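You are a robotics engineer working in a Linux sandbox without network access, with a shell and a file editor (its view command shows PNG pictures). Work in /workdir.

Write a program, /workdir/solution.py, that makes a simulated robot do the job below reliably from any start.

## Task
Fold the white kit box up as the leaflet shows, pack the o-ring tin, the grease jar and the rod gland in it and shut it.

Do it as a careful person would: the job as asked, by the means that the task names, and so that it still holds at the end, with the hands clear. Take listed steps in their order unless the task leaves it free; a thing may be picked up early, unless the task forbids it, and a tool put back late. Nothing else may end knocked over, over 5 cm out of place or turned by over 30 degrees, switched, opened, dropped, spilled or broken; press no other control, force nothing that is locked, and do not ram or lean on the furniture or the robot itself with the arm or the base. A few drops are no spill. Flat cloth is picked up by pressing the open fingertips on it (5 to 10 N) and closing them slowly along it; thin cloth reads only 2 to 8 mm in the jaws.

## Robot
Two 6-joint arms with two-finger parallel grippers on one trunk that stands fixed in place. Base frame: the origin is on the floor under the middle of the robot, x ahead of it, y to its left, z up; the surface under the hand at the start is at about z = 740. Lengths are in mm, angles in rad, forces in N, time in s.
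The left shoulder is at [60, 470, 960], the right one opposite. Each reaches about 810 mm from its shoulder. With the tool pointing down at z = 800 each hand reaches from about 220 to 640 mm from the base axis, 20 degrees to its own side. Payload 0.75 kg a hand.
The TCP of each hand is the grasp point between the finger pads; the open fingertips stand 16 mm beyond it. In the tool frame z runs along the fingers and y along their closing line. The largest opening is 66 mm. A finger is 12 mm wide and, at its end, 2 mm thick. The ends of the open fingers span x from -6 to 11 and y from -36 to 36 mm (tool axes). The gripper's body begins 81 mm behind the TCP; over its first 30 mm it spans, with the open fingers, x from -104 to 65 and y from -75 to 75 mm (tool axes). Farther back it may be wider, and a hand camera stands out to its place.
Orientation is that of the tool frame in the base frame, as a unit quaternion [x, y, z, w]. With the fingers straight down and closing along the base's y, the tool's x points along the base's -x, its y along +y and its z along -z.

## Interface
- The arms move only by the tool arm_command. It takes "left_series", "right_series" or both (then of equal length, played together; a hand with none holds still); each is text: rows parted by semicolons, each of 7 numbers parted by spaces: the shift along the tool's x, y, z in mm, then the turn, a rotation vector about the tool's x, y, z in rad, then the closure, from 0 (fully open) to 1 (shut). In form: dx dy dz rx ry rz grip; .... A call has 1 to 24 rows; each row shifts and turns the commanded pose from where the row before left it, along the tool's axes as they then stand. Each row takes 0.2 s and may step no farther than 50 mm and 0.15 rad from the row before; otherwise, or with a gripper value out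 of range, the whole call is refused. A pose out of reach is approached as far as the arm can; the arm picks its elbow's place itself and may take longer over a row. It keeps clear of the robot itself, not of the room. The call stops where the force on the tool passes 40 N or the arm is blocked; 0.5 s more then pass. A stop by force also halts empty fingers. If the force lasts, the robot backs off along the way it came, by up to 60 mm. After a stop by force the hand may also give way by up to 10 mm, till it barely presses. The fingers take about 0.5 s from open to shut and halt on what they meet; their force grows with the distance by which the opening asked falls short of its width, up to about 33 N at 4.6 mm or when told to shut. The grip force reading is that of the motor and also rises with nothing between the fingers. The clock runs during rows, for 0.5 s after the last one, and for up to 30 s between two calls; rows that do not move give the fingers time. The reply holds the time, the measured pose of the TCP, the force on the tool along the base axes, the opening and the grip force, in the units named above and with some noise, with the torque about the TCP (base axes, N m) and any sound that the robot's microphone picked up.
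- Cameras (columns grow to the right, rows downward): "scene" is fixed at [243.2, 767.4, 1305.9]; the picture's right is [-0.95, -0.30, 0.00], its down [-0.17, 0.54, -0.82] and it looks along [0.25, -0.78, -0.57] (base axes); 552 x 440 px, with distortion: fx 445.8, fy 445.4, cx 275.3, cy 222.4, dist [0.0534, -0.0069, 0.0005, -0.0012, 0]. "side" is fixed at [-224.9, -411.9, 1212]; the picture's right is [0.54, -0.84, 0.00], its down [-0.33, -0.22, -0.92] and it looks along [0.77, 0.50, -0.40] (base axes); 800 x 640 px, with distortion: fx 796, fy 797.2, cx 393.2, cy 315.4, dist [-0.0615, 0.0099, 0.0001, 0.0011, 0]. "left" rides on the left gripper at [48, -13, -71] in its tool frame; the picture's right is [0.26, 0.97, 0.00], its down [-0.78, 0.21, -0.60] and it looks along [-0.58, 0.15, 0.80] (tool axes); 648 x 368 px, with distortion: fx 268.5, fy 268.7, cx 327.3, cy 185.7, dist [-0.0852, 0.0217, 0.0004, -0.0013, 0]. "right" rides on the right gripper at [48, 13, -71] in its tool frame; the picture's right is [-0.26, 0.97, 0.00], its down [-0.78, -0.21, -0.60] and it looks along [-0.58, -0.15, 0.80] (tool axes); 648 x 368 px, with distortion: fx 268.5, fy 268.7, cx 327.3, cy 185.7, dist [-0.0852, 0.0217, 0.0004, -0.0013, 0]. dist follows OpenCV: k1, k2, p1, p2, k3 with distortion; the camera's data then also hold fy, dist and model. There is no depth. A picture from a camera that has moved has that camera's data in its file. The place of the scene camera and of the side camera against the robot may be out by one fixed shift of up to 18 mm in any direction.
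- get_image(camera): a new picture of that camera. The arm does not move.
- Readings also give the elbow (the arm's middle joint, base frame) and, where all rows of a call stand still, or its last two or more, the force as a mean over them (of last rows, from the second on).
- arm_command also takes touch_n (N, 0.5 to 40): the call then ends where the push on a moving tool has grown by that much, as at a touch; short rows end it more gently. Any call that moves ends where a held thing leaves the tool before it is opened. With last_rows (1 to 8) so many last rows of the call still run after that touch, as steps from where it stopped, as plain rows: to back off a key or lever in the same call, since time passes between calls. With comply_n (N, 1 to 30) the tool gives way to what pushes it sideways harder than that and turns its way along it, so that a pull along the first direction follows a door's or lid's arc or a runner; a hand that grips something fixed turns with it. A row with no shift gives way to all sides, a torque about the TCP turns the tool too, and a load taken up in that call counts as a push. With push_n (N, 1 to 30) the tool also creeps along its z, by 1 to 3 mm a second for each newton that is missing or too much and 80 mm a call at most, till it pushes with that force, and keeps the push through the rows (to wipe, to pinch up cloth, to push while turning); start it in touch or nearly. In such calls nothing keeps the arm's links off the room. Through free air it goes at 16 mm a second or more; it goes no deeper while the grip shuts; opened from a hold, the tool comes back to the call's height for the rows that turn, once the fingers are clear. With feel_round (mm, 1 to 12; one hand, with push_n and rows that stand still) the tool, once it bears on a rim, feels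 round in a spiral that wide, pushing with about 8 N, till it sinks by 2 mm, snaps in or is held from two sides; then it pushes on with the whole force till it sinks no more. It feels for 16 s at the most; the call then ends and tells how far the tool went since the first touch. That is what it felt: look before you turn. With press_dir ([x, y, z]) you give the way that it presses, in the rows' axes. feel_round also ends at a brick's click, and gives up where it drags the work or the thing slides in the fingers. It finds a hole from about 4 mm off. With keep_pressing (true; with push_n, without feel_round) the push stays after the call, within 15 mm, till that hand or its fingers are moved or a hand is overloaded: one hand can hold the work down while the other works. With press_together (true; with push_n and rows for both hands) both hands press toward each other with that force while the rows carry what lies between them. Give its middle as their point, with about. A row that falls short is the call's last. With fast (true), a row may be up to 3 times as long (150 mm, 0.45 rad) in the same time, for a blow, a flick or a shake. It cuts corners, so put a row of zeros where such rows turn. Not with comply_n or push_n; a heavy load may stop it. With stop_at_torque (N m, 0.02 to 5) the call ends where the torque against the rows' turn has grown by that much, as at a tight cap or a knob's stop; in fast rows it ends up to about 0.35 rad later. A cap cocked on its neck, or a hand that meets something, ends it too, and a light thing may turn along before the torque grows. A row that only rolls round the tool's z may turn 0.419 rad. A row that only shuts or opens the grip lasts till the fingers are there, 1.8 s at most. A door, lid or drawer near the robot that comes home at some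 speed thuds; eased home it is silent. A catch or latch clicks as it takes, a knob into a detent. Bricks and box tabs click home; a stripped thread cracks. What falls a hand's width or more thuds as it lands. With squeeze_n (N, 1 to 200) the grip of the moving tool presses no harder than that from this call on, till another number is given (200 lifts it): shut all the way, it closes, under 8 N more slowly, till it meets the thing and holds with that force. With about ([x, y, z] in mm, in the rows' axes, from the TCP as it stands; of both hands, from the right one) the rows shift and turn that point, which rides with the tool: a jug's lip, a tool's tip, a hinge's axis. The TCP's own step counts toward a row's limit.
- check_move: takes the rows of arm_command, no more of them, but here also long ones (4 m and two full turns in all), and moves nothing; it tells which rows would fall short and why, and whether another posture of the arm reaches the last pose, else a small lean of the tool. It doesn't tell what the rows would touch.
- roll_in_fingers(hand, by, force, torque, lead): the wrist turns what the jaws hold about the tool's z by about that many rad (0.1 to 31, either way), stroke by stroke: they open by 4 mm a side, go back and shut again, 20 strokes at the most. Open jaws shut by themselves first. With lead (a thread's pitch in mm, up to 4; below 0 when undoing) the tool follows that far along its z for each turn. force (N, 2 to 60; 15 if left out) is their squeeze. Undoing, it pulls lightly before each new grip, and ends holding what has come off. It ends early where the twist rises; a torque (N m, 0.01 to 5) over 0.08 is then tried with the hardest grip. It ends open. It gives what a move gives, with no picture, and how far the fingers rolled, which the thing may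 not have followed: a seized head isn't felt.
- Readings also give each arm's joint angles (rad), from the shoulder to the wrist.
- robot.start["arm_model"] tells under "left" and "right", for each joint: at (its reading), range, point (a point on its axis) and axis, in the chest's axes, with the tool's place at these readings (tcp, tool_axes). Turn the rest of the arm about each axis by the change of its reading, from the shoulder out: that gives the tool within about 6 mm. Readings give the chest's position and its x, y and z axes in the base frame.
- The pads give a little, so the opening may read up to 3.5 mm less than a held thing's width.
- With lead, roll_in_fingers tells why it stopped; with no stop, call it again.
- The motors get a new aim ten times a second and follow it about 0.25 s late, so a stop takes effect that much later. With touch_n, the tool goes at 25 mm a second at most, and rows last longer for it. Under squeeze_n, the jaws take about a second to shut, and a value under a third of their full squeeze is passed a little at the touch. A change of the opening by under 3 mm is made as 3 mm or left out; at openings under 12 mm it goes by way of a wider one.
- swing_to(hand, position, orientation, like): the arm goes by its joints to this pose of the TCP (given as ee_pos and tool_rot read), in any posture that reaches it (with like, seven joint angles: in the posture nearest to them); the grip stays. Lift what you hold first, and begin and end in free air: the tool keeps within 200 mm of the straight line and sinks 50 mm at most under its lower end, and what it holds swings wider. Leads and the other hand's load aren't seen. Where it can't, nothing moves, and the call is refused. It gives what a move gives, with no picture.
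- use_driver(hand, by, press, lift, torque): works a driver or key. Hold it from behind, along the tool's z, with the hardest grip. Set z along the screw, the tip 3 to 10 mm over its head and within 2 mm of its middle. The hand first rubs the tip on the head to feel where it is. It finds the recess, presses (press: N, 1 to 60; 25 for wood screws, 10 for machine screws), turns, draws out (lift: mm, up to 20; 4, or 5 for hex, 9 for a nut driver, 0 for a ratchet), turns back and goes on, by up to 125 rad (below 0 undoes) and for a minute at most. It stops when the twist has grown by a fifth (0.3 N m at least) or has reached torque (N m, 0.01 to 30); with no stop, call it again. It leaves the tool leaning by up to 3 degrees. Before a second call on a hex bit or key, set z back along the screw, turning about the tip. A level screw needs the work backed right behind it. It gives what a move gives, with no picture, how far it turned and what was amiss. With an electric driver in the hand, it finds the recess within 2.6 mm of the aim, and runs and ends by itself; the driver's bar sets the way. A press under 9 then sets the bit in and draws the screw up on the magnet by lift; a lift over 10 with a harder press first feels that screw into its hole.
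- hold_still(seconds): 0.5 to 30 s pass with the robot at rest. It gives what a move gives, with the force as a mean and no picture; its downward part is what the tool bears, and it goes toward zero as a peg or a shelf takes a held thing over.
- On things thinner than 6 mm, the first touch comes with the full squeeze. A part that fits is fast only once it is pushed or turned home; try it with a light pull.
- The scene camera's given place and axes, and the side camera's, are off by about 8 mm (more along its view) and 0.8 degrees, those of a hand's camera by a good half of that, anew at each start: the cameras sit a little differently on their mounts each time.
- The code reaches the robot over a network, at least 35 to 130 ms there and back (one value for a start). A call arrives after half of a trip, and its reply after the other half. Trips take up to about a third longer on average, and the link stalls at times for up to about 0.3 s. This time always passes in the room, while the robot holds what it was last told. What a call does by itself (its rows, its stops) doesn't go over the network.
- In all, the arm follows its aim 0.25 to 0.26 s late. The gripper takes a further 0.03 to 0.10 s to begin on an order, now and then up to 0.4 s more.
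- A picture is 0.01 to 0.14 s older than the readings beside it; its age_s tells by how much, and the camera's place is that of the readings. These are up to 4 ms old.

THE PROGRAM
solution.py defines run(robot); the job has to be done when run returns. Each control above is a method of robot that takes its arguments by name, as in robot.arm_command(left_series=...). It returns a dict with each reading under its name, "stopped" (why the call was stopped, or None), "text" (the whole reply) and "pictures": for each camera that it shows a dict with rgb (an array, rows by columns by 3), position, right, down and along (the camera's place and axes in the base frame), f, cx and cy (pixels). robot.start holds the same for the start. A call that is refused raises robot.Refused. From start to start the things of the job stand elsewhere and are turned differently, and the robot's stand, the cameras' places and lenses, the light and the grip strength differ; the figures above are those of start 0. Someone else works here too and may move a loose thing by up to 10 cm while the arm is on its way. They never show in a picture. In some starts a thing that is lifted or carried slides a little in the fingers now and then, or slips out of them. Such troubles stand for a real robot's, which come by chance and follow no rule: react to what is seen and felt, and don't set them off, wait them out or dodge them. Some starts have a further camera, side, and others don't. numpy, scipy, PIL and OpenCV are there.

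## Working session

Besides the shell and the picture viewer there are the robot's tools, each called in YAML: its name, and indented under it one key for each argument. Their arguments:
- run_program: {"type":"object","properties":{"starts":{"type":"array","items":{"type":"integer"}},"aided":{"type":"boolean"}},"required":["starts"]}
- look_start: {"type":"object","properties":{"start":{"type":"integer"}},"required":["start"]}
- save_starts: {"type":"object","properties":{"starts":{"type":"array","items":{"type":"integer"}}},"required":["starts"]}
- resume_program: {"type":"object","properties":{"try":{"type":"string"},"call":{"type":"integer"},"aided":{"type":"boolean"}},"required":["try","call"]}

Start 0 reads:
time_s: 0.0
left_ee_pos: [345.5, 79.7, 1039.9]
left_tool_rot: [0.0, 1.0, 0.005, -0.003]
left_wrist_force: [0.0, 0.2, -0.9]
left_torque: [0.03, 0.01, 0.04]
left_opening: 65.9
left_grip_force: 0.1
left_joint angles: [0.941, 0.469, 0.0, 0.972, -0.002, 1.714, 0.939]
left_elbow: [171.1, 318.2, 1200.9]
right_ee_pos: [370.5, -306.7, 979.4]
right_tool_rot: [-0.001, 1.0, -0.003, -0.004]
right_wrist_force: [0.2, 0.5, -0.9]
right_torque: [0.02, -0.03, 0.0]
right_opening: 65.9
right_grip_force: 0.1
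right_joint angles: [0.483, 0.014, 0.0, 1.827, 0.0, 1.312, 0.482]
right_elbow: [115.8, -440.2, 1259.0]
chest position: [-0.1, 0.0, 959.9]
chest axes: [[1.0, 0.0, 0.0], [0.0, 1.0, 0.0], [0.0, 0.0, 1.0]]
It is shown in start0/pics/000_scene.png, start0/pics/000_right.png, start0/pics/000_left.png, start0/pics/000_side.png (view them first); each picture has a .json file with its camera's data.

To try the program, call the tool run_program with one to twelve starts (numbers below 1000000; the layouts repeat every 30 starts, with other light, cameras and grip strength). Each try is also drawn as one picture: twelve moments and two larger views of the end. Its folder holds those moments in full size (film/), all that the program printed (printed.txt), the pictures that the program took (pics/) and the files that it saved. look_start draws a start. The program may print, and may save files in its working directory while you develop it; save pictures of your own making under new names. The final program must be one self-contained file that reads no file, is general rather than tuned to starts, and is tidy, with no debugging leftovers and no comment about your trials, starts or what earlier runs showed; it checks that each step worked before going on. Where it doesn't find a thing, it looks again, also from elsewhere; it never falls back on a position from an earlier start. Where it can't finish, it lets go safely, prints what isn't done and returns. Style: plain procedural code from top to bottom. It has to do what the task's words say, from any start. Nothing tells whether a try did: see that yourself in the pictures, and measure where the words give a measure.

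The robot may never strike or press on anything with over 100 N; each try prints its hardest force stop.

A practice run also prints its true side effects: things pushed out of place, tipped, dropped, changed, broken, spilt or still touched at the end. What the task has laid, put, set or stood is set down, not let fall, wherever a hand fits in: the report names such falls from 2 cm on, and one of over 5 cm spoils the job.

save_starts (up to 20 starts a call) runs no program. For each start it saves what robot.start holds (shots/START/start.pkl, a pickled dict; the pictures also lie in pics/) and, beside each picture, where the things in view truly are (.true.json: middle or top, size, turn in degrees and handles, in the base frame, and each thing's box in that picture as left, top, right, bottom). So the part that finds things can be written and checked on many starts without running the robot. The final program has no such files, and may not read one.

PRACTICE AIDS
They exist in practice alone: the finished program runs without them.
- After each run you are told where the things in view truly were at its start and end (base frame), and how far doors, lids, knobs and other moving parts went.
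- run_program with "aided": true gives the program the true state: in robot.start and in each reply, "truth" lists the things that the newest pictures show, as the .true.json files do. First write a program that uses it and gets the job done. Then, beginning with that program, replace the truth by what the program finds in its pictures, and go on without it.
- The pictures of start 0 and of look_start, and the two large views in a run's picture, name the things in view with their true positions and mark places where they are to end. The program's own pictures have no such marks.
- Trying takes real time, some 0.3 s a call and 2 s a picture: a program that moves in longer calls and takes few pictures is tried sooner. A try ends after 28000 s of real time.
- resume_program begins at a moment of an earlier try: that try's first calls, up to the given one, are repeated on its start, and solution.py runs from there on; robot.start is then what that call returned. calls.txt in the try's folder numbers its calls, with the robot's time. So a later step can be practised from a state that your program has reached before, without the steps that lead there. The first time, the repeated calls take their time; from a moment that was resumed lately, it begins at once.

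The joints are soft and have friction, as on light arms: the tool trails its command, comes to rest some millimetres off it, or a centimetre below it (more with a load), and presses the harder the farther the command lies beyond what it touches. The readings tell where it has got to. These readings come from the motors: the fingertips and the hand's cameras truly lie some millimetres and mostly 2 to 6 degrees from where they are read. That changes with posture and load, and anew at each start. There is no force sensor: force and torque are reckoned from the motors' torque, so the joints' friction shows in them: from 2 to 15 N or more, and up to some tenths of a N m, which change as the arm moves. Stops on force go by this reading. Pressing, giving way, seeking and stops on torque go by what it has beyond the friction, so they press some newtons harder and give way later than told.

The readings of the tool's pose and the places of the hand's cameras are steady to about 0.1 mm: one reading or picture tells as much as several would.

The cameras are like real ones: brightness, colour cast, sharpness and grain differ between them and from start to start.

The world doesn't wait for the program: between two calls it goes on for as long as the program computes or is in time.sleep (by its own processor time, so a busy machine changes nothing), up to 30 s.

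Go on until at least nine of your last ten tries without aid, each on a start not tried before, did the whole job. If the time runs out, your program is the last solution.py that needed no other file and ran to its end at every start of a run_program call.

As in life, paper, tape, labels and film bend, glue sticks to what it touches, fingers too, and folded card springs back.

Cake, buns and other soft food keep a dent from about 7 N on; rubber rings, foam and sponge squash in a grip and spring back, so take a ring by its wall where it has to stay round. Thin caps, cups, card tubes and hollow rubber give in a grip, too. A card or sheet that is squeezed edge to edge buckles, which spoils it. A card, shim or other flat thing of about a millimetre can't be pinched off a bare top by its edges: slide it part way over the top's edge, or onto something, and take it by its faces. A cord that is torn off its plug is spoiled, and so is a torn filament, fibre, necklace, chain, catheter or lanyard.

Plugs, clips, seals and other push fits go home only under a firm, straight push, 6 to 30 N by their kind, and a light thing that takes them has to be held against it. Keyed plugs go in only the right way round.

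```bash
cd /workdir; ls -laR . | head -60; cat start0/pics/*.json | head -150; nproc; free -g; python3 --version
```

```text
.:
total 16
drwxr-xr-x  4 agent agent 4096 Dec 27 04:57 .
drwxr-xr-x 22 root  root  4096 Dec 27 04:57 ..
drwxr-xr-x  2 agent agent 4096 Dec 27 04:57 pics
drwxr-xr-x  3 agent agent 4096 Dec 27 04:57 start0

./pics:
total 8
drwxr-xr-x 2 agent agent 4096 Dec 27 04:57 .
drwxr-xr-x 4 agent agent 4096 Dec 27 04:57 ..

./start0:
total 12
drwxr-xr-x 3 agent agent 4096 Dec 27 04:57 .
drwxr-xr-x 4 agent agent 4096 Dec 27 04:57 ..
drwxr-xr-x 2 agent agent 4096 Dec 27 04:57 pics

./start0/pics:
total 1720
drwxr-xr-x 2 agent agent   4096 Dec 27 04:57 .
drwxr-xr-x 3 agent agent   4096 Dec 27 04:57 ..
-rw-r--r-- 1 agent agent    272 Jan  1  1970 000_left.json
-rw-r--r-- 1 agent agent 365837 Jan  1  1970 000_left.png
-rw-r--r-- 1 agent agent    278 Jan  1  1970 000_right.json
-rw-r--r-- 1 agent agent 337036 Jan  1  1970 000_right.png
-rw-r--r-- 1 agent agent    276 Jan  1  1970 000_scene.json
-rw-r--r-- 1 agent agent 382571 Jan  1  1970 000_scene.png
-rw-r--r-- 1 agent agent    274 Jan  1  1970 000_side.json
-rw-r--r-- 1 agent agent 640498 Jan  1  1970 000_side.png
{"position": [297.3, 65.6, 1111.8], "right": [-0.2557, 0.9667, 0.0141], "down": [0.779, 0.1975, 0.5951], "along": [0.5725, 0.1632, -0.8035], "f": 268.5, "cx": 327.3, "cy": 185.7, "fy": 268.7, "dist": [-0.0852, 0.0217, 0.0004, -0.0013, 0], "model": "radial", "age_s": 0.11}{"position": [323.6, -293.4, 1050.2], "right": [0.2557, 0.9667, -0.0043], "down": [0.7809, -0.2039, 0.5904], "along": [0.5699, -0.1543, -0.8071], "f": 268.5, "cx": 327.3, "cy": 185.7, "fy": 268.7, "dist": [-0.0852, 0.0217, 0.0004, -0.0013, 0], "model": "radial", "age_s": 0.107}{"position": [243.2, 767.4, 1305.9], "right": [-0.9529, -0.3034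, 0.0], "down": [-0.1725, 0.5419, -0.8226], "along": [0.2496, -0.7838, -0.5687], "f": 445.8, "cx": 275.3, "cy": 222.4, "fy": 445.4, "dist": [0.0534, -0.0069, 0.0005, -0.0012, 0], "model": "radial", "age_s": 0.106}{"position": [-224.9, -411.9, 1212.0], "right": [0.5445, -0.8387, 0.0], "down": [-0.3327, -0.216, -0.918], "along": [0.7699, 0.4999, -0.3967], "f": 796.0, "cx": 393.2, "cy": 315.4, "fy": 797.2, "dist": [-0.0615, 0.0099, 0.0001, 0.0011, 0], "model": "radial", "age_s": 0.077}2
               total        used        free      shared  buff/cache   available
Mem:               3           0           3           0           0           3
Swap:              0           0           0
Python 3.13.15
```

View /workdir/start0/pics/000_scene.png

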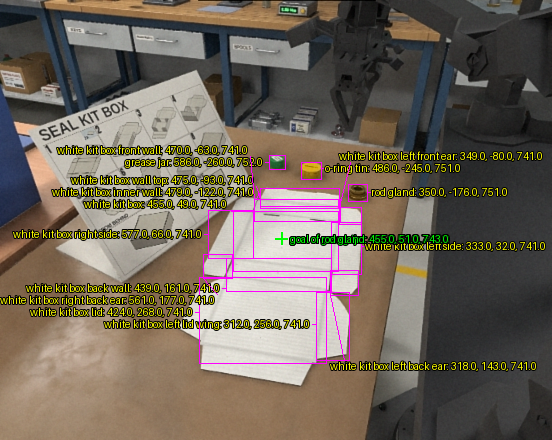

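View /workdir/start0/pics/000_right.png

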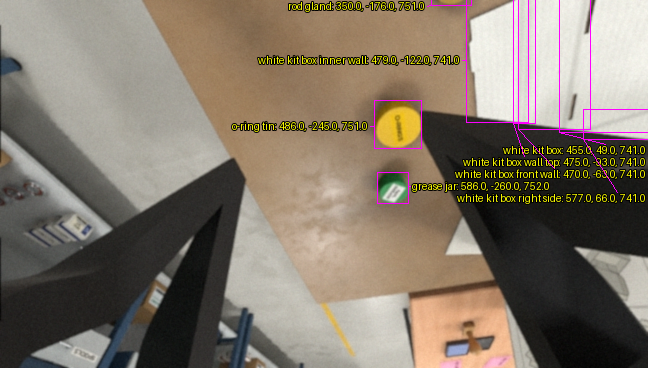

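View /workdir/start0/pics/000_left.png

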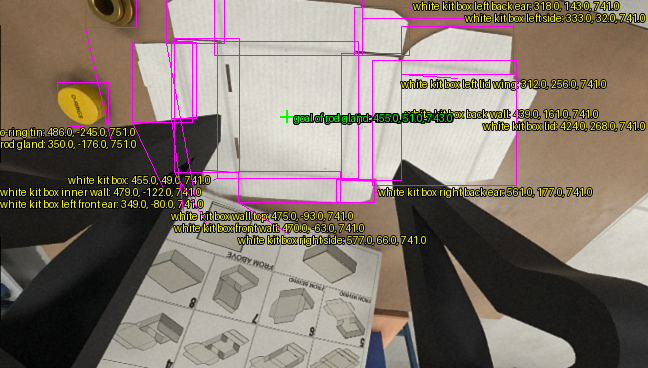

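View /workdir/start0/pics/000_side.png

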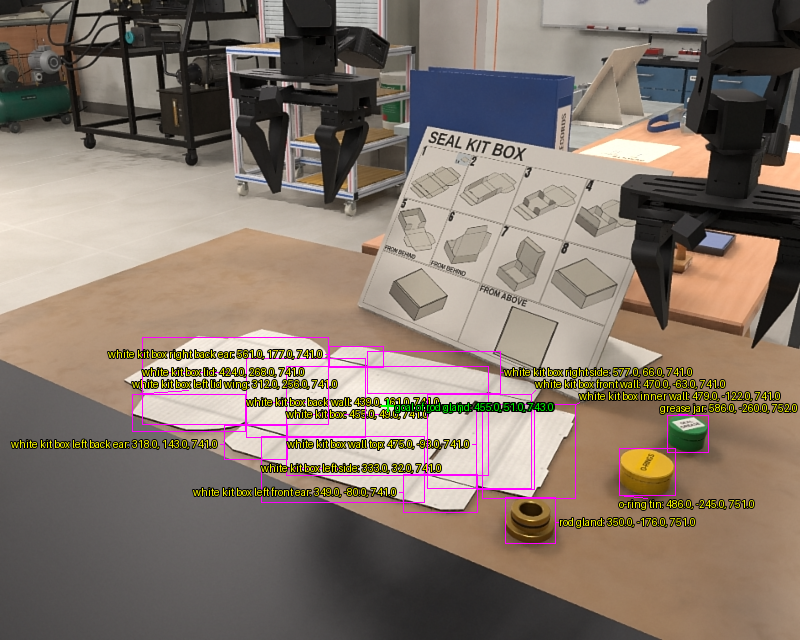

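save_starts:
  starts: [0,1,2,3,4,5,6,7,8,9,10,11,12,13,14,15,16,17,18,19]

```text
shots/0: start.pkl, pics/000_scene.true.json, pics/000_right.true.json, pics/000_left.true.json, pics/000_side.true.json
shots/1: start.pkl, pics/000_scene.true.json, pics/000_right.true.json, pics/000_left.true.json, pics/000_side.true.json
shots/2: start.pkl, pics/000_scene.true.json, pics/000_right.true.json, pics/000_left.true.json, pics/000_side.true.json
shots/3: start.pkl, pics/000_scene.true.json, pics/000_right.true.json, pics/000_left.true.json, pics/000_side.true.json
shots/4: start.pkl, pics/000_scene.true.json, pics/000_right.true.json, pics/000_left.true.json, pics/000_side.true.json
shots/5: start.pkl, pics/000_scene.true.json, pics/000_right.true.json, pics/000_left.true.json, pics/000_side.true.json
shots/6: start.pkl, pics/000_scene.true.json, pics/000_right.true.json, pics/000_left.true.json, pics/000_side.true.json
shots/7: start.pkl, pics/000_scene.true.json, pics/000_right.true.json, pics/000_left.true.json, pics/000_side.true.json
shots/8: start.pkl, pics/000_scene.true.json, pics/000_right.true.json, pics/000_left.true.json, pics/000_side.true.json
shots/9: start.pkl, pics/000_scene.true.json, pics/000_right.true.json, pics/000_left.true.json, pics/000_side.true.json
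shots/10: start.pkl, pics/000_scene.true.json, pics/000_right.true.json, pics/000_left.true.json, pics/000_side.true.json
shots/11: start.pkl, pics/000_scene.true.json, pics/000_right.true.json, pics/000_left.true.json, pics/000_side.true.json
shots/12: start.pkl, pics/000_scene.true.json, pics/000_right.true.json, pics/000_left.true.json, pics/000_side.true.json
shots/13: start.pkl, pics/000_scene.true.json, pics/000_right.true.json, pics/000_left.true.json, pics/000_side.true.json
shots/14: start.pkl, pics/000_scene.true.json, pics/000_right.true.json, pics/000_left.true.json, pics/000_side.true.json
shots/15: start.pkl, pics/000_scene.true.json, pics/000_right.true.json, pics/000_left.true.json, pics/000_side.true.json
shots/16: start.pkl, pics/000_scene.true.json, pics/000_right.true.json, pics/000_left.true.json, pics/000_side.true.json
shots/17: start.pkl, pics/000_scene.true.json, pics/000_right.true.json, pics/000_left.true.json, pics/000_side.true.json
shots/18: start.pkl, pics/000_scene.true.json, pics/000_right.true.json, pics/000_left.true.json, pics/000_side.true.json
shots/19: start.pkl, pics/000_scene.true.json, pics/000_right.true.json, pics/000_left.true.json, pics/000_side.true.json
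```

save_starts:
  starts: [20,21,22,23,24,25,26,27,28,29]

```text
shots/20: start.pkl, pics/000_scene.true.json, pics/000_right.true.json, pics/000_left.true.json, pics/000_side.true.json
shots/21: start.pkl, pics/000_scene.true.json, pics/000_right.true.json, pics/000_left.true.json, pics/000_side.true.json
shots/22: start.pkl, pics/000_scene.true.json, pics/000_right.true.json, pics/000_left.true.json, pics/000_side.true.json
shots/23: start.pkl, pics/000_scene.true.json, pics/000_right.true.json, pics/000_left.true.json, pics/000_side.true.json
shots/24: start.pkl, pics/000_scene.true.json, pics/000_right.true.json, pics/000_left.true.json, pics/000_side.true.json
shots/25: start.pkl, pics/000_scene.true.json, pics/000_right.true.json, pics/000_left.true.json, pics/000_side.true.json
shots/26: start.pkl, pics/000_scene.true.json, pics/000_right.true.json, pics/000_left.true.json, pics/000_side.true.json
shots/27: start.pkl, pics/000_scene.true.json, pics/000_right.true.json, pics/000_left.true.json, pics/000_side.true.json
shots/28: start.pkl, pics/000_scene.true.json, pics/000_right.true.json, pics/000_left.true.json, pics/000_side.true.json
shots/29: start.pkl, pics/000_scene.true.json, pics/000_right.true.json, pics/000_left.true.json, pics/000_side.true.json
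```

```bash
cd /workdir; ls shots/0 shots/0/pics; cat shots/0/pics/000_scene.true.json; echo; python3 -c "
import pickle,pprint
d=pickle.load(open('shots/0/start.pkl','rb'))
for k,v in d.items():
    if k=='pictures':
        for c,p in v.items(): print(c,{a:(b if a!='rgb' else b.shape) for a,b in p.items()})
    else: print(k); pprint.pprint(v)
"; pip list 2>/dev/null
```

```text
shots/0:
pics
start.pkl

shots/0/pics:
000_left.json
000_left.png
000_left.true.json
000_right.json
000_right.png
000_right.true.json
000_scene.json
000_scene.png
000_scene.true.json
000_side.json
000_side.png
000_side.true.json
{"time_s": 0.0, "things": [{"name": "white kit box", "centre": [455.0, 49.0, 741.0], "size": [193.0, 173.0, 3.0], "yaw": 8.0, "tilt": 0, "foot_top_z": [740.0, 743.0], "box": [233, 211, 338, 271]}, {"name": "o-ring tin", "centre": [486.0, -245.0, 751.0], "size": [53.0, 53.0, 23.0], "yaw": 2.0, "tilt": 0, "foot_top_z": [740.0, 763.0], "box": [301, 162, 321, 179]}, {"name": "white kit box inside", "top": [455.0, 51.0, 743.0], "size": [166.0, 136.0], "yaw": 8.0}, {"name": "grease jar", "centre": [586.0, -260.0, 752.0], "size": [41.0, 41.0, 24.0], "yaw": -37.0, "tilt": 0, "foot_top_z": [740.0, 764.0], "box": [269, 155, 285, 169]}, {"name": "rod gland", "centre": [350.0, -176.0, 751.0], "size": [45.0, 45.0, 22.0], "yaw": -132.0, "tilt": 0, "foot_top_z": [740.0, 762.0], "box": [348, 184, 367, 201]}, {"name": "white kit box left side", "centre": [333.0, 32.0, 741.0], "moves": "turns", "axis": [-0.14, 0.99, 0.0], "pivot": [359.0, 36.0, 741.0], "now": 0.0, "shut_open": [90.0, 0.0], "box": [331, 222, 361, 274]}, {"name": "white kit box left back ear", "centre": [318.0, 143.0, 741.0], "handles": [[325.0, 167.0, 741.0]], "moves": "turns", "axis": [0.99, 0.14, 0.0], "pivot": [321.0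, 114.0, 741.0], "now": 0.0, "shut_open": [90.0, 0.0], "box": [330, 270, 358, 295]}, {"name": "white kit box inner wall", "centre": [479.0, -122.0, 741.0], "handles": [[481.0, -140.0, 741.0]], "moves": "turns", "axis": [-0.99, -0.14, 0.0], "pivot": [475.0, -96.0, 741.0], "now": -0.0, "shut_open": [90.0, 0.0], "box": [260, 188, 339, 206]}, {"name": "white kit box back wall", "centre": [439.0, 161.0, 741.0], "moves": "turns", "axis": [0.99, 0.14, 0.0], "pivot": [443.0, 135.0, 741.0], "now": -0.0, "shut_open": [90.0, 0.0], "box": [226, 258, 331, 291]}, {"name": "white kit box left front ear", "centre": [349.0, -80.0, 741.0], "handles": [[362.0, -101.0, 741.0]], "moves": "turns", "axis": [-0.99, -0.14, 0.0], "pivot": [344.0, -51.0, 741.0], "now": -0.0, "shut_open": [90.0, 0.0], "box": [339, 207, 361, 224]}, {"name": "white kit box wall top", "centre": [475.0, -93.0, 741.0], "moves": "turns", "axis": [-0.99, -0.14, 0.0], "pivot": [474.0, -89.0, 741.0], "now": -0.0, "shut_open": [90.0, 0.0], "box": [260, 199, 338, 208]}, {"name": "white kit box left lid wing", "centre": [312.0, 256.0, 741.0], "handles": [[295.0, 266.0, 741.0]], "moves": "turns", "axis": [-0.14, 0.99, 0.0], "pivot": [333.0, 255.0, 741.0], "now": 0.0, "shut_open": [90.0, 0.0], "box": [316, 292, 349, 360]}, {"name": "white kit box front wall", "centre": [470.0, -63.0, 741.0], "moves": "turns", "axis": [-0.99, -0.14, 0.0], "pivot": [467.0, -37.0, 741.0], "now": -0.0, "shut_open": [90.0, 0.0], "box": [254, 199, 340, 221]}, {"name": "white kit box lid", "centre": [424.0, 268.0, 741.0], "moves": "turns", "axis": [0.99, 0.14, 0.0], "pivot": [436.0, 187.0, 741.0], "now": 0.0, "shut_open": [90.0, 0.0], "box": [199, 277, 326, 363]}, {"name": "white kit box right side", "centre": [577.0, 66.0, 741.0], "moves": "turns", "axis":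 [0.14, -0.99, 0.0], "pivot": [550.0, 62.0, 741.0], "now": 0.0, "shut_open": [90.0, 0.0], "box": [208, 210, 253, 258]}, {"name": "white kit box right back ear", "centre": [561.0, 177.0, 741.0], "handles": [[554.0, 199.0, 741.0]], "moves": "turns", "axis": [0.99, 0.14, 0.0], "pivot": [566.0, 148.0, 741.0], "now": 0.0, "shut_open": [90.0, 0.0], "box": [203, 254, 232, 278]}]}
stopped
None
text
('time_s: 0.0\n'
 'left_ee_pos: [345.5, 79.7, 1039.9]\n'
 'left_tool_rot: [0.0, 1.0, 0.005, -0.003]\n'
 'left_wrist_force: [0.0, 0.2, -0.9]\n'
 'left_torque: [0.03, 0.01, 0.04]\n'
 'left_opening: 65.9\n'
 'left_grip_force: 0.1\n'
 'left_joint angles: [0.941, 0.469, 0.0, 0.972, -0.002, 1.714, 0.939]\n'
 'left_elbow: [171.1, 318.2, 1200.9]\n'
 'right_ee_pos: [370.5, -306.7, 979.4]\n'
 'right_tool_rot: [-0.001, 1.0, -0.003, -0.004]\n'
 'right_wrist_force: [0.2, 0.5, -0.9]\n'
 'right_torque: [0.02, -0.03, 0.0]\n'
 'right_opening: 65.9\n'
 'right_grip_force: 0.1\n'
 'right_joint angles: [0.483, 0.014, 0.0, 1.827, 0.0, 1.312, 0.482]\n'
 'right_elbow: [115.8, -440.2, 1259.0]\n'
 'chest position: [-0.1, 0.0, 959.9]\n'
 'chest axes: [[1.0, 0.0, 0.0], [0.0, 1.0, 0.0], [0.0, 0.0, 1.0]]')
time_s
0.0
left_ee_pos
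[345.5, 79.7, 1039.9]
left_tool_rot
[0.0, 1.0, 0.005, -0.003]
left_wrist_force
[0.0, 0.2, -0.9]
left_torque
[0.03, 0.01, 0.04]
left_opening
65.9
left_grip_force
0.1
left_joint angles
[0.941, 0.469, 0.0, 0.972, -0.002, 1.714, 0.939]
left_elbow
[171.1, 318.2, 1200.9]
right_ee_pos
[370.5, -306.7, 979.4]
right_tool_rot
[-0.001, 1.0, -0.003, -0.004]
right_wrist_force
[0.2, 0.5, -0.9]
right_torque
[0.02, -0.03, 0.0]
right_opening
65.9
right_grip_force
0.1
right_joint angles
[0.483, 0.014, 0.0, 1.827, 0.0, 1.312, 0.482]
right_elbow
[115.8, -440.2, 1259.0]
chest position
[-0.1, 0.0, 959.9]
chest axes
[[1.0, 0.0, 0.0], [0.0, 1.0, 0.0], [0.0, 0.0, 1.0]]
scene {'position': array([ 243.2,  767.4, 1305.9]), 'right': array([-0.9529, -0.3034,  0.    ]), 'down': array([-0.1725,  0.5419, -0.8226]), 'along': array([ 0.2496, -0.7838, -0.5687]), 'f': 445.8, 'cx': 275.3, 'cy': 222.4, 'fy': 445.4, 'dist': array([ 0.0534, -0.0069,  0.0005, -0.0012,  0.    ]), 'model': 'radial', 'age_s': 0.106, 'rgb': (440, 552, 3)}
right {'position': array([ 323.6, -293.4, 1050.2]), 'right': array([ 0.2557,  0.9667, -0.0043]), 'down': array([ 0.7809, -0.2039,  0.5904]), 'along': array([ 0.5699, -0.1543, -0.8071]), 'f': 268.5, 'cx': 327.3, 'cy': 185.7, 'fy': 268.7, 'dist': array([-0.0852,  0.0217,  0.0004, -0.0013,  0.    ]), 'model': 'radial', 'age_s': 0.107, 'rgb': (368, 648, 3)}
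left {'position': array([ 297.3,   65.6, 1111.8]), 'right': array([-0.2557,  0.9667,  0.0141]), 'down': array([0.779 , 0.1975, 0.5951]), 'along': array([ 0.5725,  0.1632, -0.8035]), 'f': 268.5, 'cx': 327.3, 'cy': 185.7, 'fy': 268.7, 'dist': array([-0.0852,  0.0217,  0.0004, -0.0013,  0.    ]), 'model': 'radial', 'age_s': 0.11, 'rgb': (368, 648, 3)}
side {'position': array([-224.9, -411.9, 1212. ]), 'right': array([ 0.5445, -0.8387,  0.    ]), 'down': array([-0.3327, -0.216 , -0.918 ]), 'along': array([ 0.7699,  0.4999, -0.3967]), 'f': 796.0, 'cx': 393.2, 'cy': 315.4, 'fy': 797.2, 'dist': array([-0.0615,  0.0099,  0.0001,  0.0011,  0.    ]), 'model': 'radial', 'age_s': 0.077, 'rgb': (640, 800, 3)}
arm_model
{'left': {'at': [0.93986, 0.4688, 0.0, 0.97215, -0.00122, 1.71322, 0.93899],
          'axis': [[0.0, 0.0, -1.0],
                   [0.8075, 0.5899, 0.0],
                   [0.0, 0.0, 0.0],
                   [0.8075, 0.5899, 0.0],
                   [-0.5849, 0.8007, -0.1295],
                   [0.8074, 0.59, 0.0013],
                   [0.0063, -0.0108, 0.9999]],
          'point': [[60.0, 470.0, -48.0],
                    [60.0, 470.0, 0.0],
                    [60.0, 470.0, 0.0],
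                    [171.3, 317.6, 240.7],
                    [288.3, 157.5, 266.6],
                    [346.8, 77.4, 279.6],
                    [346.1, 78.6, 174.8]],
          'range': [[-3.05433, 3.05433],
                    [-1.81514, 1.22173],
                    [0.0, 0.0],
                    [0.03491, 3.10669],
                    [-3.05433, 3.05433],
                    [-1.8326, 2.19911],
                    [-3.05433, 3.05433]],
          'slides': [False, False, False, False, False, False, False],
          'tcp': [345.6, 79.6, 79.9],
          'tool_axes': [[-1.0, -0.0001, 0.0055],
                        [0.0, 0.9999, 0.0108],
                        [-0.0055, 0.0108, -0.9999]]},
 'right': {'at': [0.48433, 0.01361, 0.0, 1.82684, 0.00035, 1.31179, 0.48241],
           'axis': [[0.0, 0.0, 1.0],
                    [-0.4656, 0.885, 0.0],
                    [0.0, 0.0, 0.0],
                    [-0.4656, 0.885, 0.0],
                    [0.853, 0.4488, -0.2663],
                    [-0.4655, 0.885, 0.0003],
                    [-0.0096, -0.0047, -0.9999]],
           'point': [[60.0, -470.0, -48.0],
                     [60.0, -470.0, 0.0],
                     [60.0, -470.0, 0.0],
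                     [116.3, -440.4, 299.2],
                     [286.9, -350.6, 245.9],
                     [372.2, -305.7, 219.3],
                     [371.2, -306.2, 114.5]],
           'range': [[-3.05433, 3.05433],
                     [-1.81514, 1.22173],
                     [0.0, 0.0],
                     [0.03491, 3.10669],
                     [-3.05433, 3.05433],
                     [-1.8326, 2.19911],
                     [-3.05433, 3.05433]],
           'slides': [False, False, False, False, False, False, False],
           'tcp': [370.4, -306.7, 19.5],
           'tool_axes': [[-1.0, -0.0009, 0.0088],
                         [-0.0009, 1.0, -0.0047],
                         [-0.0088, -0.0047, -1.0]]}}
```

```bash
cd /workdir; python3 -c "
import cv2,numpy,scipy,PIL;print(cv2.__version__,numpy.__version__,scipy.__version__)
try:
    import matplotlib; print('mpl')
except Exception as e: print(e)
try:
    import mujoco; print('mj')
except Exception as e: print(e)
"; which gcc g++ ffmpeg
cat > tab.py <<'E'
import json,pickle,glob
for s in range(30):
    T={}
    for f in glob.glob(f'shots/{s}/pics/*.true.json'):
        for t in json.load(open(f))['things']: T[t['name']]=t
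    d=pickle.load(open(f'shots/{s}/start.pkl','rb'))
    b=T['white kit box']
    print(s,b['centre'],b['size'],b['yaw'],'|',*[(T[n]['centre'],T[n]['size'][0],T[n]['size'][2]) for n in ['o-ring tin','grease jar','rod gland'] if n in T])
    print('    ',d['left_ee_pos'],d['right_ee_pos'],d['chest position'],[(c,p['rgb'].shape[:2],list(p['position'].round().tolist())) for c,p in d['pictures'].items() if c in('scene','side')], [n for n in T if not n.startswith('white')])
E
python3 tab.py
```

```text
4.12.0 2.3.5 1.16.1
No module named 'matplotlib'
mj
0 [455.0, 49.0, 741.0] [193.0, 173.0, 3.0] 8.0 | ([486.0, -245.0, 751.0], 53.0, 23.0) ([586.0, -260.0, 752.0], 41.0, 24.0) ([350.0, -176.0, 751.0], 45.0, 22.0)
     [345.5, 79.7, 1039.9] [370.5, -306.7, 979.4] [-0.1, 0.0, 959.9] [('scene', (440, 552), [243.0, 767.0, 1306.0]), ('side', (640, 800), [-225.0, -412.0, 1212.0])] ['o-ring tin', 'grease jar', 'rod gland']
1 [406.0, 84.0, 741.0] [193.0, 173.0, 3.0] -5.0 | ([422.0, -319.0, 751.0], 53.0, 23.0) ([303.0, -162.0, 752.0], 41.0, 24.0) ([499.0, -224.0, 751.0], 45.0, 22.0)
     [344.5, 80.5, 968.0] [324.9, -263.3, 1060.8] [0.1, 0.1, 960.1] [('scene', (440, 552), [-414.0, -440.0, 1720.0]), ('side', (640, 800), [241.0, 880.0, 1136.0])] ['o-ring tin', 'grease jar', 'rod gland']
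2 [327.0, 68.0, 741.0] [193.0, 173.0, 3.0] -17.0 | ([379.0, -245.0, 751.0], 53.0, 23.0) ([431.0, -143.0, 752.0], 41.0, 24.0) ([525.0, -182.0, 751.0], 45.0, 22.0)
     [348.7, 60.4, 986.2] [352.5, -224.9, 1015.4] [-0.0, -0.0, 960.2] [('scene', (440, 552), [1056.0, 182.0, 1400.0]), ('side', (640, 800), [126.0, -7.0, 1729.0])] ['o-ring tin', 'grease jar', 'rod gland']
3 [405.0, 93.0, 741.0] [193.0, 173.0, 3.0] 8.0 | ([538.0, -180.0, 751.0], 53.0, 23.0) ([359.0, -160.0, 752.0], 41.0, 24.0) ([637.0, -136.0, 751.0], 45.0, 22.0)
     [284.4, 59.1, 1066.7] [356.3, -219.6, 1016.8] [0.0, 0.1, 959.9] [('scene', (440, 552), [228.0, 710.0, 1480.0]), ('side', (640, 800), [78.0, -610.0, 1183.0])] ['o-ring tin', 'grease jar', 'rod gland']
4 [440.0, 98.0, 741.0] [193.0, 173.0, 3.0] -15.0 | ([427.0, -229.0, 751.0], 53.0, 23.0) ([596.0, -105.0, 752.0], 41.0, 24.0) ([567.0, -279.0, 751.0], 45.0, 22.0)
     [328.4, 133.4, 1000.1] [344.7, -237.8, 1068.2] [-0.0, -0.1, 960.0] [('scene', (440, 552), [-249.0, -796.0, 2128.0]), ('side', (640, 800), [80.0, 880.0, 1050.0])] ['o-ring tin', 'grease jar', 'rod gland']
5 [413.0, 46.0, 741.0] [193.0, 173.0, 3.0] -23.0 | ([331.0, -240.0, 751.0], 53.0, 23.0) ([575.0, -118.0, 752.0], 41.0, 24.0) ([534.0, -320.0, 751.0], 45.0, 22.0)
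     [348.8, 57.6, 972.8] [432.5, -306.4, 1020.6] [-0.0, -0.0, 960.0] [('scene', (440, 552), [284.0, 775.0, 1413.0]), ('side', (640, 800), [179.0, -797.0, 1230.0])] ['o-ring tin', 'grease jar', 'rod gland']
6 [455.0, 185.0, 741.0] [193.0, 173.0, 3.0] 11.0 | ([289.0, -164.0, 751.0], 53.0, 23.0) ([384.0, -243.0, 752.0], 41.0, 24.0) ([501.0, -144.0, 751.0], 45.0, 22.0)
     [324.7, 142.8, 1026.5] [380.4, -172.7, 983.2] [-0.1, -0.1, 960.1] [('scene', (440, 552), [-180.0, -403.0, 1336.0]), ('side', (640, 800), [57.0, 1259.0, 1307.0])] ['o-ring tin', 'grease jar', 'rod gland']
7 [401.0, 111.0, 741.0] [193.0, 173.0, 3.0] -1.0 | ([496.0, -212.0, 751.0], 53.0, 23.0) ([422.0, -141.0, 752.0], 41.0, 24.0) ([587.0, -193.0, 751.0], 45.0, 22.0)
     [273.5, 97.2, 1074.9] [325.9, -137.9, 1018.9] [-0.1, 0.2, 960.1] [('scene', (440, 552), [208.0, 763.0, 1382.0]), ('side', (640, 800), [296.0, -677.0, 1151.0])] ['o-ring tin', 'grease jar', 'rod gland']
8 [415.0, 178.0, 741.0] [193.0, 173.0, 3.0] -48.0 | ([472.0, -109.0, 751.0], 53.0, 23.0) ([559.0, -280.0, 752.0], 41.0, 24.0) ([349.0, -245.0, 751.0], 45.0, 22.0)
     [339.9, 99.6, 980.7] [346.0, -235.8, 1065.8] [0.2, 0.2, 960.0] [('scene', (440, 552), [-187.0, 1220.0, 2035.0]), ('side', (640, 800), [223.0, -813.0, 1156.0])] ['o-ring tin', 'grease jar', 'rod gland']
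9 [426.0, 88.0, 741.0] [193.0, 173.0, 3.0] 15.0 | ([428.0, -270.0, 751.0], 53.0, 23.0) ([597.0, -193.0, 752.0], 41.0, 24.0) ([559.0, -109.0, 751.0], 45.0, 22.0)
     [287.0, 42.1, 1072.9] [361.1, -210.2, 1057.8] [0.1, 0.0, 959.7] [('scene', (440, 552), [185.0, 721.0, 1421.0]), ('side', (640, 800), [65.0, 1209.0, 1094.0])] ['o-ring tin', 'grease jar', 'rod gland']
10 [455.0, 169.0, 741.0] [193.0, 173.0, 3.0] -21.0 | ([439.0, -183.0, 751.0], 53.0, 23.0) ([534.0, -103.0, 752.0], 41.0, 24.0) ([518.0, -231.0, 751.0], 45.0, 22.0)
     [321.5, 149.8, 1050.7] [325.6, -139.4, 989.6] [-0.0, 0.0, 960.0] [('scene', (440, 552), [128.0, 810.0, 1439.0]), ('side', (640, 800), [-159.0, 1555.0, 1528.0])] ['o-ring tin', 'grease jar', 'rod gland']
11 [411.0, 10.0, 741.0] [193.0, 173.0, 3.0] 0.0 | ([415.0, -220.0, 751.0], 53.0, 23.0) ([394.0, -332.0, 752.0], 41.0, 24.0) ([535.0, -248.0, 751.0], 45.0, 22.0)
     [289.9, 9.8, 1035.0] [307.1, -325.9, 1066.5] [0.2, -0.0, 960.0] [('scene', (440, 552), [-276.0, 633.0, 1697.0]), ('side', (640, 800), [282.0, 819.0, 1175.0])] ['o-ring tin', 'grease jar', 'rod gland']
12 [435.0, 21.0, 741.0] [193.0, 173.0, 3.0] -9.0 | ([310.0, -276.0, 751.0], 53.0, 23.0) ([302.0, -192.0, 752.0], 41.0, 24.0) ([549.0, -233.0, 751.0], 45.0, 22.0)
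     [344.0, 82.2, 968.4] [336.3, -248.2, 1050.9] [-0.1, -0.0, 960.1] [('scene', (440, 552), [49.0, -377.0, 1632.0]), ('side', (640, 800), [204.0, 861.0, 1183.0])] ['o-ring tin', 'grease jar', 'rod gland']
13 [418.0, 53.0, 741.0] [193.0, 173.0, 3.0] -11.0 | ([311.0, -264.0, 751.0], 53.0, 23.0) ([469.0, -228.0, 752.0], 41.0, 24.0) ([547.0, -319.0, 751.0], 45.0, 22.0)
     [353.5, 13.6, 972.2] [383.1, -307.9, 1043.7] [-0.1, -0.0, 960.0] [('scene', (440, 552), [-618.0, 876.0, 1898.0]), ('side', (640, 800), [96.0, -1085.0, 1381.0])] ['o-ring tin', 'grease jar', 'rod gland']
14 [394.0, 176.0, 741.0] [193.0, 173.0, 3.0] 2.0 | ([342.0, -240.0, 751.0], 53.0, 23.0) ([422.0, -163.0, 752.0], 41.0, 24.0) ([517.0, -145.0, 751.0], 45.0, 22.0)
     [381.0, 173.0, 966.1] [414.1, -230.7, 1013.0] [-0.0, 0.2, 959.9] [('scene', (440, 552), [144.0, -701.0, 1864.0]), ('side', (640, 800), [175.0, -758.0, 1122.0])] ['o-ring tin', 'grease jar', 'rod gland']
15 [351.0, 105.0, 741.0] [193.0, 173.0, 3.0] 29.0 | ([443.0, -368.0, 751.0], 53.0, 23.0) ([341.0, -176.0, 752.0], 41.0, 24.0) ([437.0, -235.0, 751.0], 45.0, 22.0)
     [350.5, 48.3, 989.0] [345.7, -291.2, 987.8] [0.1, -0.1, 960.0] [('scene', (440, 552), [756.0, 577.0, 1518.0]), ('side', (640, 800), [-18.0, -1123.0, 1255.0])] ['o-ring tin', 'grease jar', 'rod gland']
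16 [473.0, 92.0, 741.0] [193.0, 173.0, 3.0] -23.0 | ([523.0, -301.0, 751.0], 53.0, 23.0) ([446.0, -186.0, 752.0], 41.0, 24.0) ([531.0, -216.0, 751.0], 45.0, 22.0)
     [336.2, 112.5, 1028.1] [315.0, -162.3, 1067.1] [-0.0, 0.1, 959.9] [('scene', (440, 552), [1042.0, -166.0, 1588.0]), ('side', (640, 800), [375.0, -826.0, 1052.0])] ['o-ring tin', 'grease jar', 'rod gland']
17 [440.0, 103.0, 741.0] [193.0, 173.0, 3.0] -9.0 | ([383.0, -241.0, 751.0], 53.0, 23.0) ([565.0, -192.0, 752.0], 41.0, 24.0) ([383.0, -149.0, 751.0], 45.0, 22.0)
     [340.2, 95.6, 973.9] [373.5, -188.1, 969.1] [0.0, -0.0, 960.1] [('scene', (440, 552), [284.0, 749.0, 1468.0]), ('side', (640, 800), [-118.0, -510.0, 1251.0])] ['o-ring tin', 'grease jar', 'rod gland']
18 [295.0, 168.0, 741.0] [193.0, 173.0, 3.0] 42.0 | ([534.0, 3.0, 751.0], 53.0, 23.0) ([551.0, -161.0, 752.0], 41.0, 24.0) ([391.0, -51.0, 751.0], 45.0, 22.0)
     [427.2, 296.3, 1006.1] [346.6, -71.9, 1001.8] [0.0, -0.0, 960.1] [('scene', (440, 552), [1356.0, -55.0, 1536.0]), ('side', (640, 800), [683.0, -578.0, 1254.0])] ['o-ring tin', 'grease jar', 'rod gland', 'leaflet']
19 [392.0, 64.0, 741.0] [193.0, 173.0, 3.0] 39.0 | ([542.0, -227.0, 751.0], 53.0, 23.0) ([391.0, -253.0, 752.0], 41.0, 24.0) ([615.0, -332.0, 751.0], 45.0, 22.0)
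     [285.7, 49.8, 1060.6] [392.6, -294.5, 1074.5] [0.2, -0.0, 960.1] [('scene', (440, 552), [46.0, -379.0, 1631.0]), ('side', (640, 800), [145.0, -799.0, 1157.0])] ['o-ring tin', 'grease jar', 'rod gland']
20 [432.0, 236.0, 741.0] [193.0, 173.0, 3.0] 22.0 | ([363.0, -160.0, 751.0], 53.0, 23.0) ([430.0, -70.0, 752.0], 41.0, 24.0) ([556.0, -138.0, 751.0], 45.0, 22.0)
     [447.2, 257.4, 973.9] [388.4, -153.3, 967.4] [-0.1, 0.1, 959.9] [('scene', (440, 552), [-160.0, -549.0, 2234.0]), ('side', (640, 800), [185.0, 1343.0, 1253.0])] ['o-ring tin', 'grease jar', 'rod gland']
21 [454.0, 95.0, 741.0] [193.0, 173.0, 3.0] -18.0 | ([531.0, -234.0, 751.0], 53.0, 23.0) ([319.0, -153.0, 752.0], 41.0, 24.0) ([395.0, -343.0, 751.0], 45.0, 22.0)
     [284.1, 59.4, 1053.4] [367.6, -199.3, 998.1] [0.1, 0.2, 960.0] [('scene', (440, 552), [333.0, 778.0, 1460.0]), ('side', (640, 800), [158.0, -795.0, 1197.0])] ['o-ring tin', 'grease jar', 'rod gland']
22 [351.0, 107.0, 741.0] [193.0, 173.0, 3.0] -10.0 | ([263.0, -196.0, 751.0], 53.0, 23.0) ([451.0, -121.0, 752.0], 41.0, 24.0) ([594.0, -119.0, 751.0], 45.0, 22.0)
     [335.2, 113.6, 999.8] [380.4, -174.3, 993.9] [0.1, -0.2, 960.0] [('scene', (440, 552), [75.0, -368.0, 1610.0]), ('side', (640, 800), [110.0, -719.0, 1098.0])] ['o-ring tin', 'grease jar', 'rod gland']
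23 [355.0, 124.0, 741.0] [193.0, 173.0, 3.0] 0.0 | ([513.0, -308.0, 751.0], 53.0, 23.0) ([343.0, -188.0, 752.0], 41.0, 24.0) ([427.0, -140.0, 751.0], 45.0, 22.0)
     [278.3, 82.2, 1073.9] [369.3, -195.4, 979.0] [-0.1, 0.2, 960.0] [('scene', (440, 552), [39.0, 726.0, 1373.0]), ('side', (640, 800), [261.0, -728.0, 1263.0])] ['o-ring tin', 'grease jar', 'rod gland']
24 [445.0, 60.0, 741.0] [193.0, 173.0, 3.0] -14.0 | ([352.0, -178.0, 751.0], 53.0, 23.0) ([617.0, -69.0, 752.0], 41.0, 24.0) ([543.0, -188.0, 751.0], 45.0, 22.0)
     [347.3, 69.2, 1013.9] [378.3, -177.7, 973.8] [-0.0, -0.0, 960.1] [('scene', (440, 552), [81.0, 778.0, 1318.0]), ('side', (640, 800), [324.0, -693.0, 1217.0])] ['o-ring tin', 'grease jar', 'rod gland']
25 [457.0, 94.0, 741.0] [193.0, 173.0, 3.0] -10.0 | ([354.0, -175.0, 751.0], 53.0, 23.0) ([446.0, -170.0, 752.0], 41.0, 24.0) ([527.0, -206.0, 751.0], 45.0, 22.0)
     [333.7, 119.4, 983.9] [338.7, -245.2, 1026.3] [-0.1, -0.1, 960.0] [('scene', (440, 552), [908.0, 413.0, 1538.0]), ('side', (640, 800), [245.0, -687.0, 1203.0])] ['o-ring tin', 'grease jar', 'rod gland']
26 [388.0, 42.0, 741.0] [193.0, 173.0, 3.0] -6.0 | ([306.0, -241.0, 751.0], 53.0, 23.0) ([536.0, -163.0, 752.0], 41.0, 24.0) ([406.0, -210.0, 751.0], 45.0, 22.0)
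     [350.4, 52.0, 984.2] [429.7, -335.9, 989.7] [-0.1, 0.1, 959.9] [('scene', (440, 552), [212.0, 639.0, 1503.0]), ('side', (640, 800), [153.0, -1123.0, 1207.0])] ['o-ring tin', 'grease jar', 'rod gland']
27 [435.0, 185.0, 741.0] [193.0, 173.0, 3.0] 23.0 | ([516.0, -78.0, 751.0], 53.0, 23.0) ([343.0, -143.0, 752.0], 41.0, 24.0) ([418.0, -72.0, 751.0], 45.0, 22.0)
     [317.7, 156.8, 1034.9] [389.8, -151.7, 978.8] [-0.1, 0.0, 960.0] [('scene', (440, 552), [-77.0, 1162.0, 1504.0]), ('side', (640, 800), [39.0, -931.0, 1291.0])] ['o-ring tin', 'grease jar', 'rod gland']
28 [376.0, 179.0, 741.0] [193.0, 173.0, 3.0] -16.0 | ([583.0, -236.0, 751.0], 53.0, 23.0) ([330.0, -132.0, 752.0], 41.0, 24.0) ([436.0, -209.0, 751.0], 45.0, 22.0)
     [328.0, 132.2, 991.2] [388.4, -152.9, 975.0] [-0.0, 0.2, 960.0] [('scene', (440, 552), [234.0, -936.0, 1516.0]), ('side', (640, 800), [644.0, 959.0, 1133.0])] ['o-ring tin', 'grease jar', 'rod gland']
29 [446.0, 116.0, 741.0] [193.0, 173.0, 3.0] 23.0 | ([395.0, -137.0, 751.0], 53.0, 23.0) ([577.0, -116.0, 752.0], 41.0, 24.0) ([554.0, -314.0, 751.0], 45.0, 22.0)
     [345.2, 79.8, 977.2] [395.0, -233.9, 999.4] [0.0, 0.1, 959.9] [('scene', (440, 552), [-163.0, -340.0, 1444.0]), ('side', (640, 800), [330.0, 905.0, 1225.0])] ['o-ring tin', 'grease jar', 'rod gland']which: no gcc in (/usr/local/sbin:/usr/local/bin:/usr/sbin:/usr/bin:/sbin:/bin)
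which: no g++ in (/usr/local/sbin:/usr/local/bin:/usr/sbin:/usr/bin:/sbin:/bin)
which: no ffmpeg in (/usr/local/sbin:/usr/local/bin:/usr/sbin:/usr/bin:/sbin:/bin)
```

```bash
cd /workdir; mkdir -p v; python3 -c "
import cv2,numpy as np,pickle
d=pickle.load(open('shots/0/start.pkl','rb'))
im=d['pictures']['side']['rgb'][:,:,::-1]
cv2.imwrite('v/leaf.png',cv2.resize(im[115:410,350:690],None,fx=4,fy=4,interpolation=cv2.INTER_CUBIC))
for k in range(2):
  ims=[]
  for s in range(k*15,k*15+15):
    d=pickle.load(open(f'shots/{s}/start.pkl','rb'))
    im=cv2.resize(d['pictures']['scene']['rgb'][:,:,::-1],(400,320))
    cv2.putText(im,str(s),(5,25),0,1,(0,0,255),2)
    ims.append(im)
  cv2.imwrite(f'v/scenes{k}.png',np.vstack([np.hstack(ims[i*5:i*5+5]) for i in range(3)]))
"
```

```text
(no output)
```

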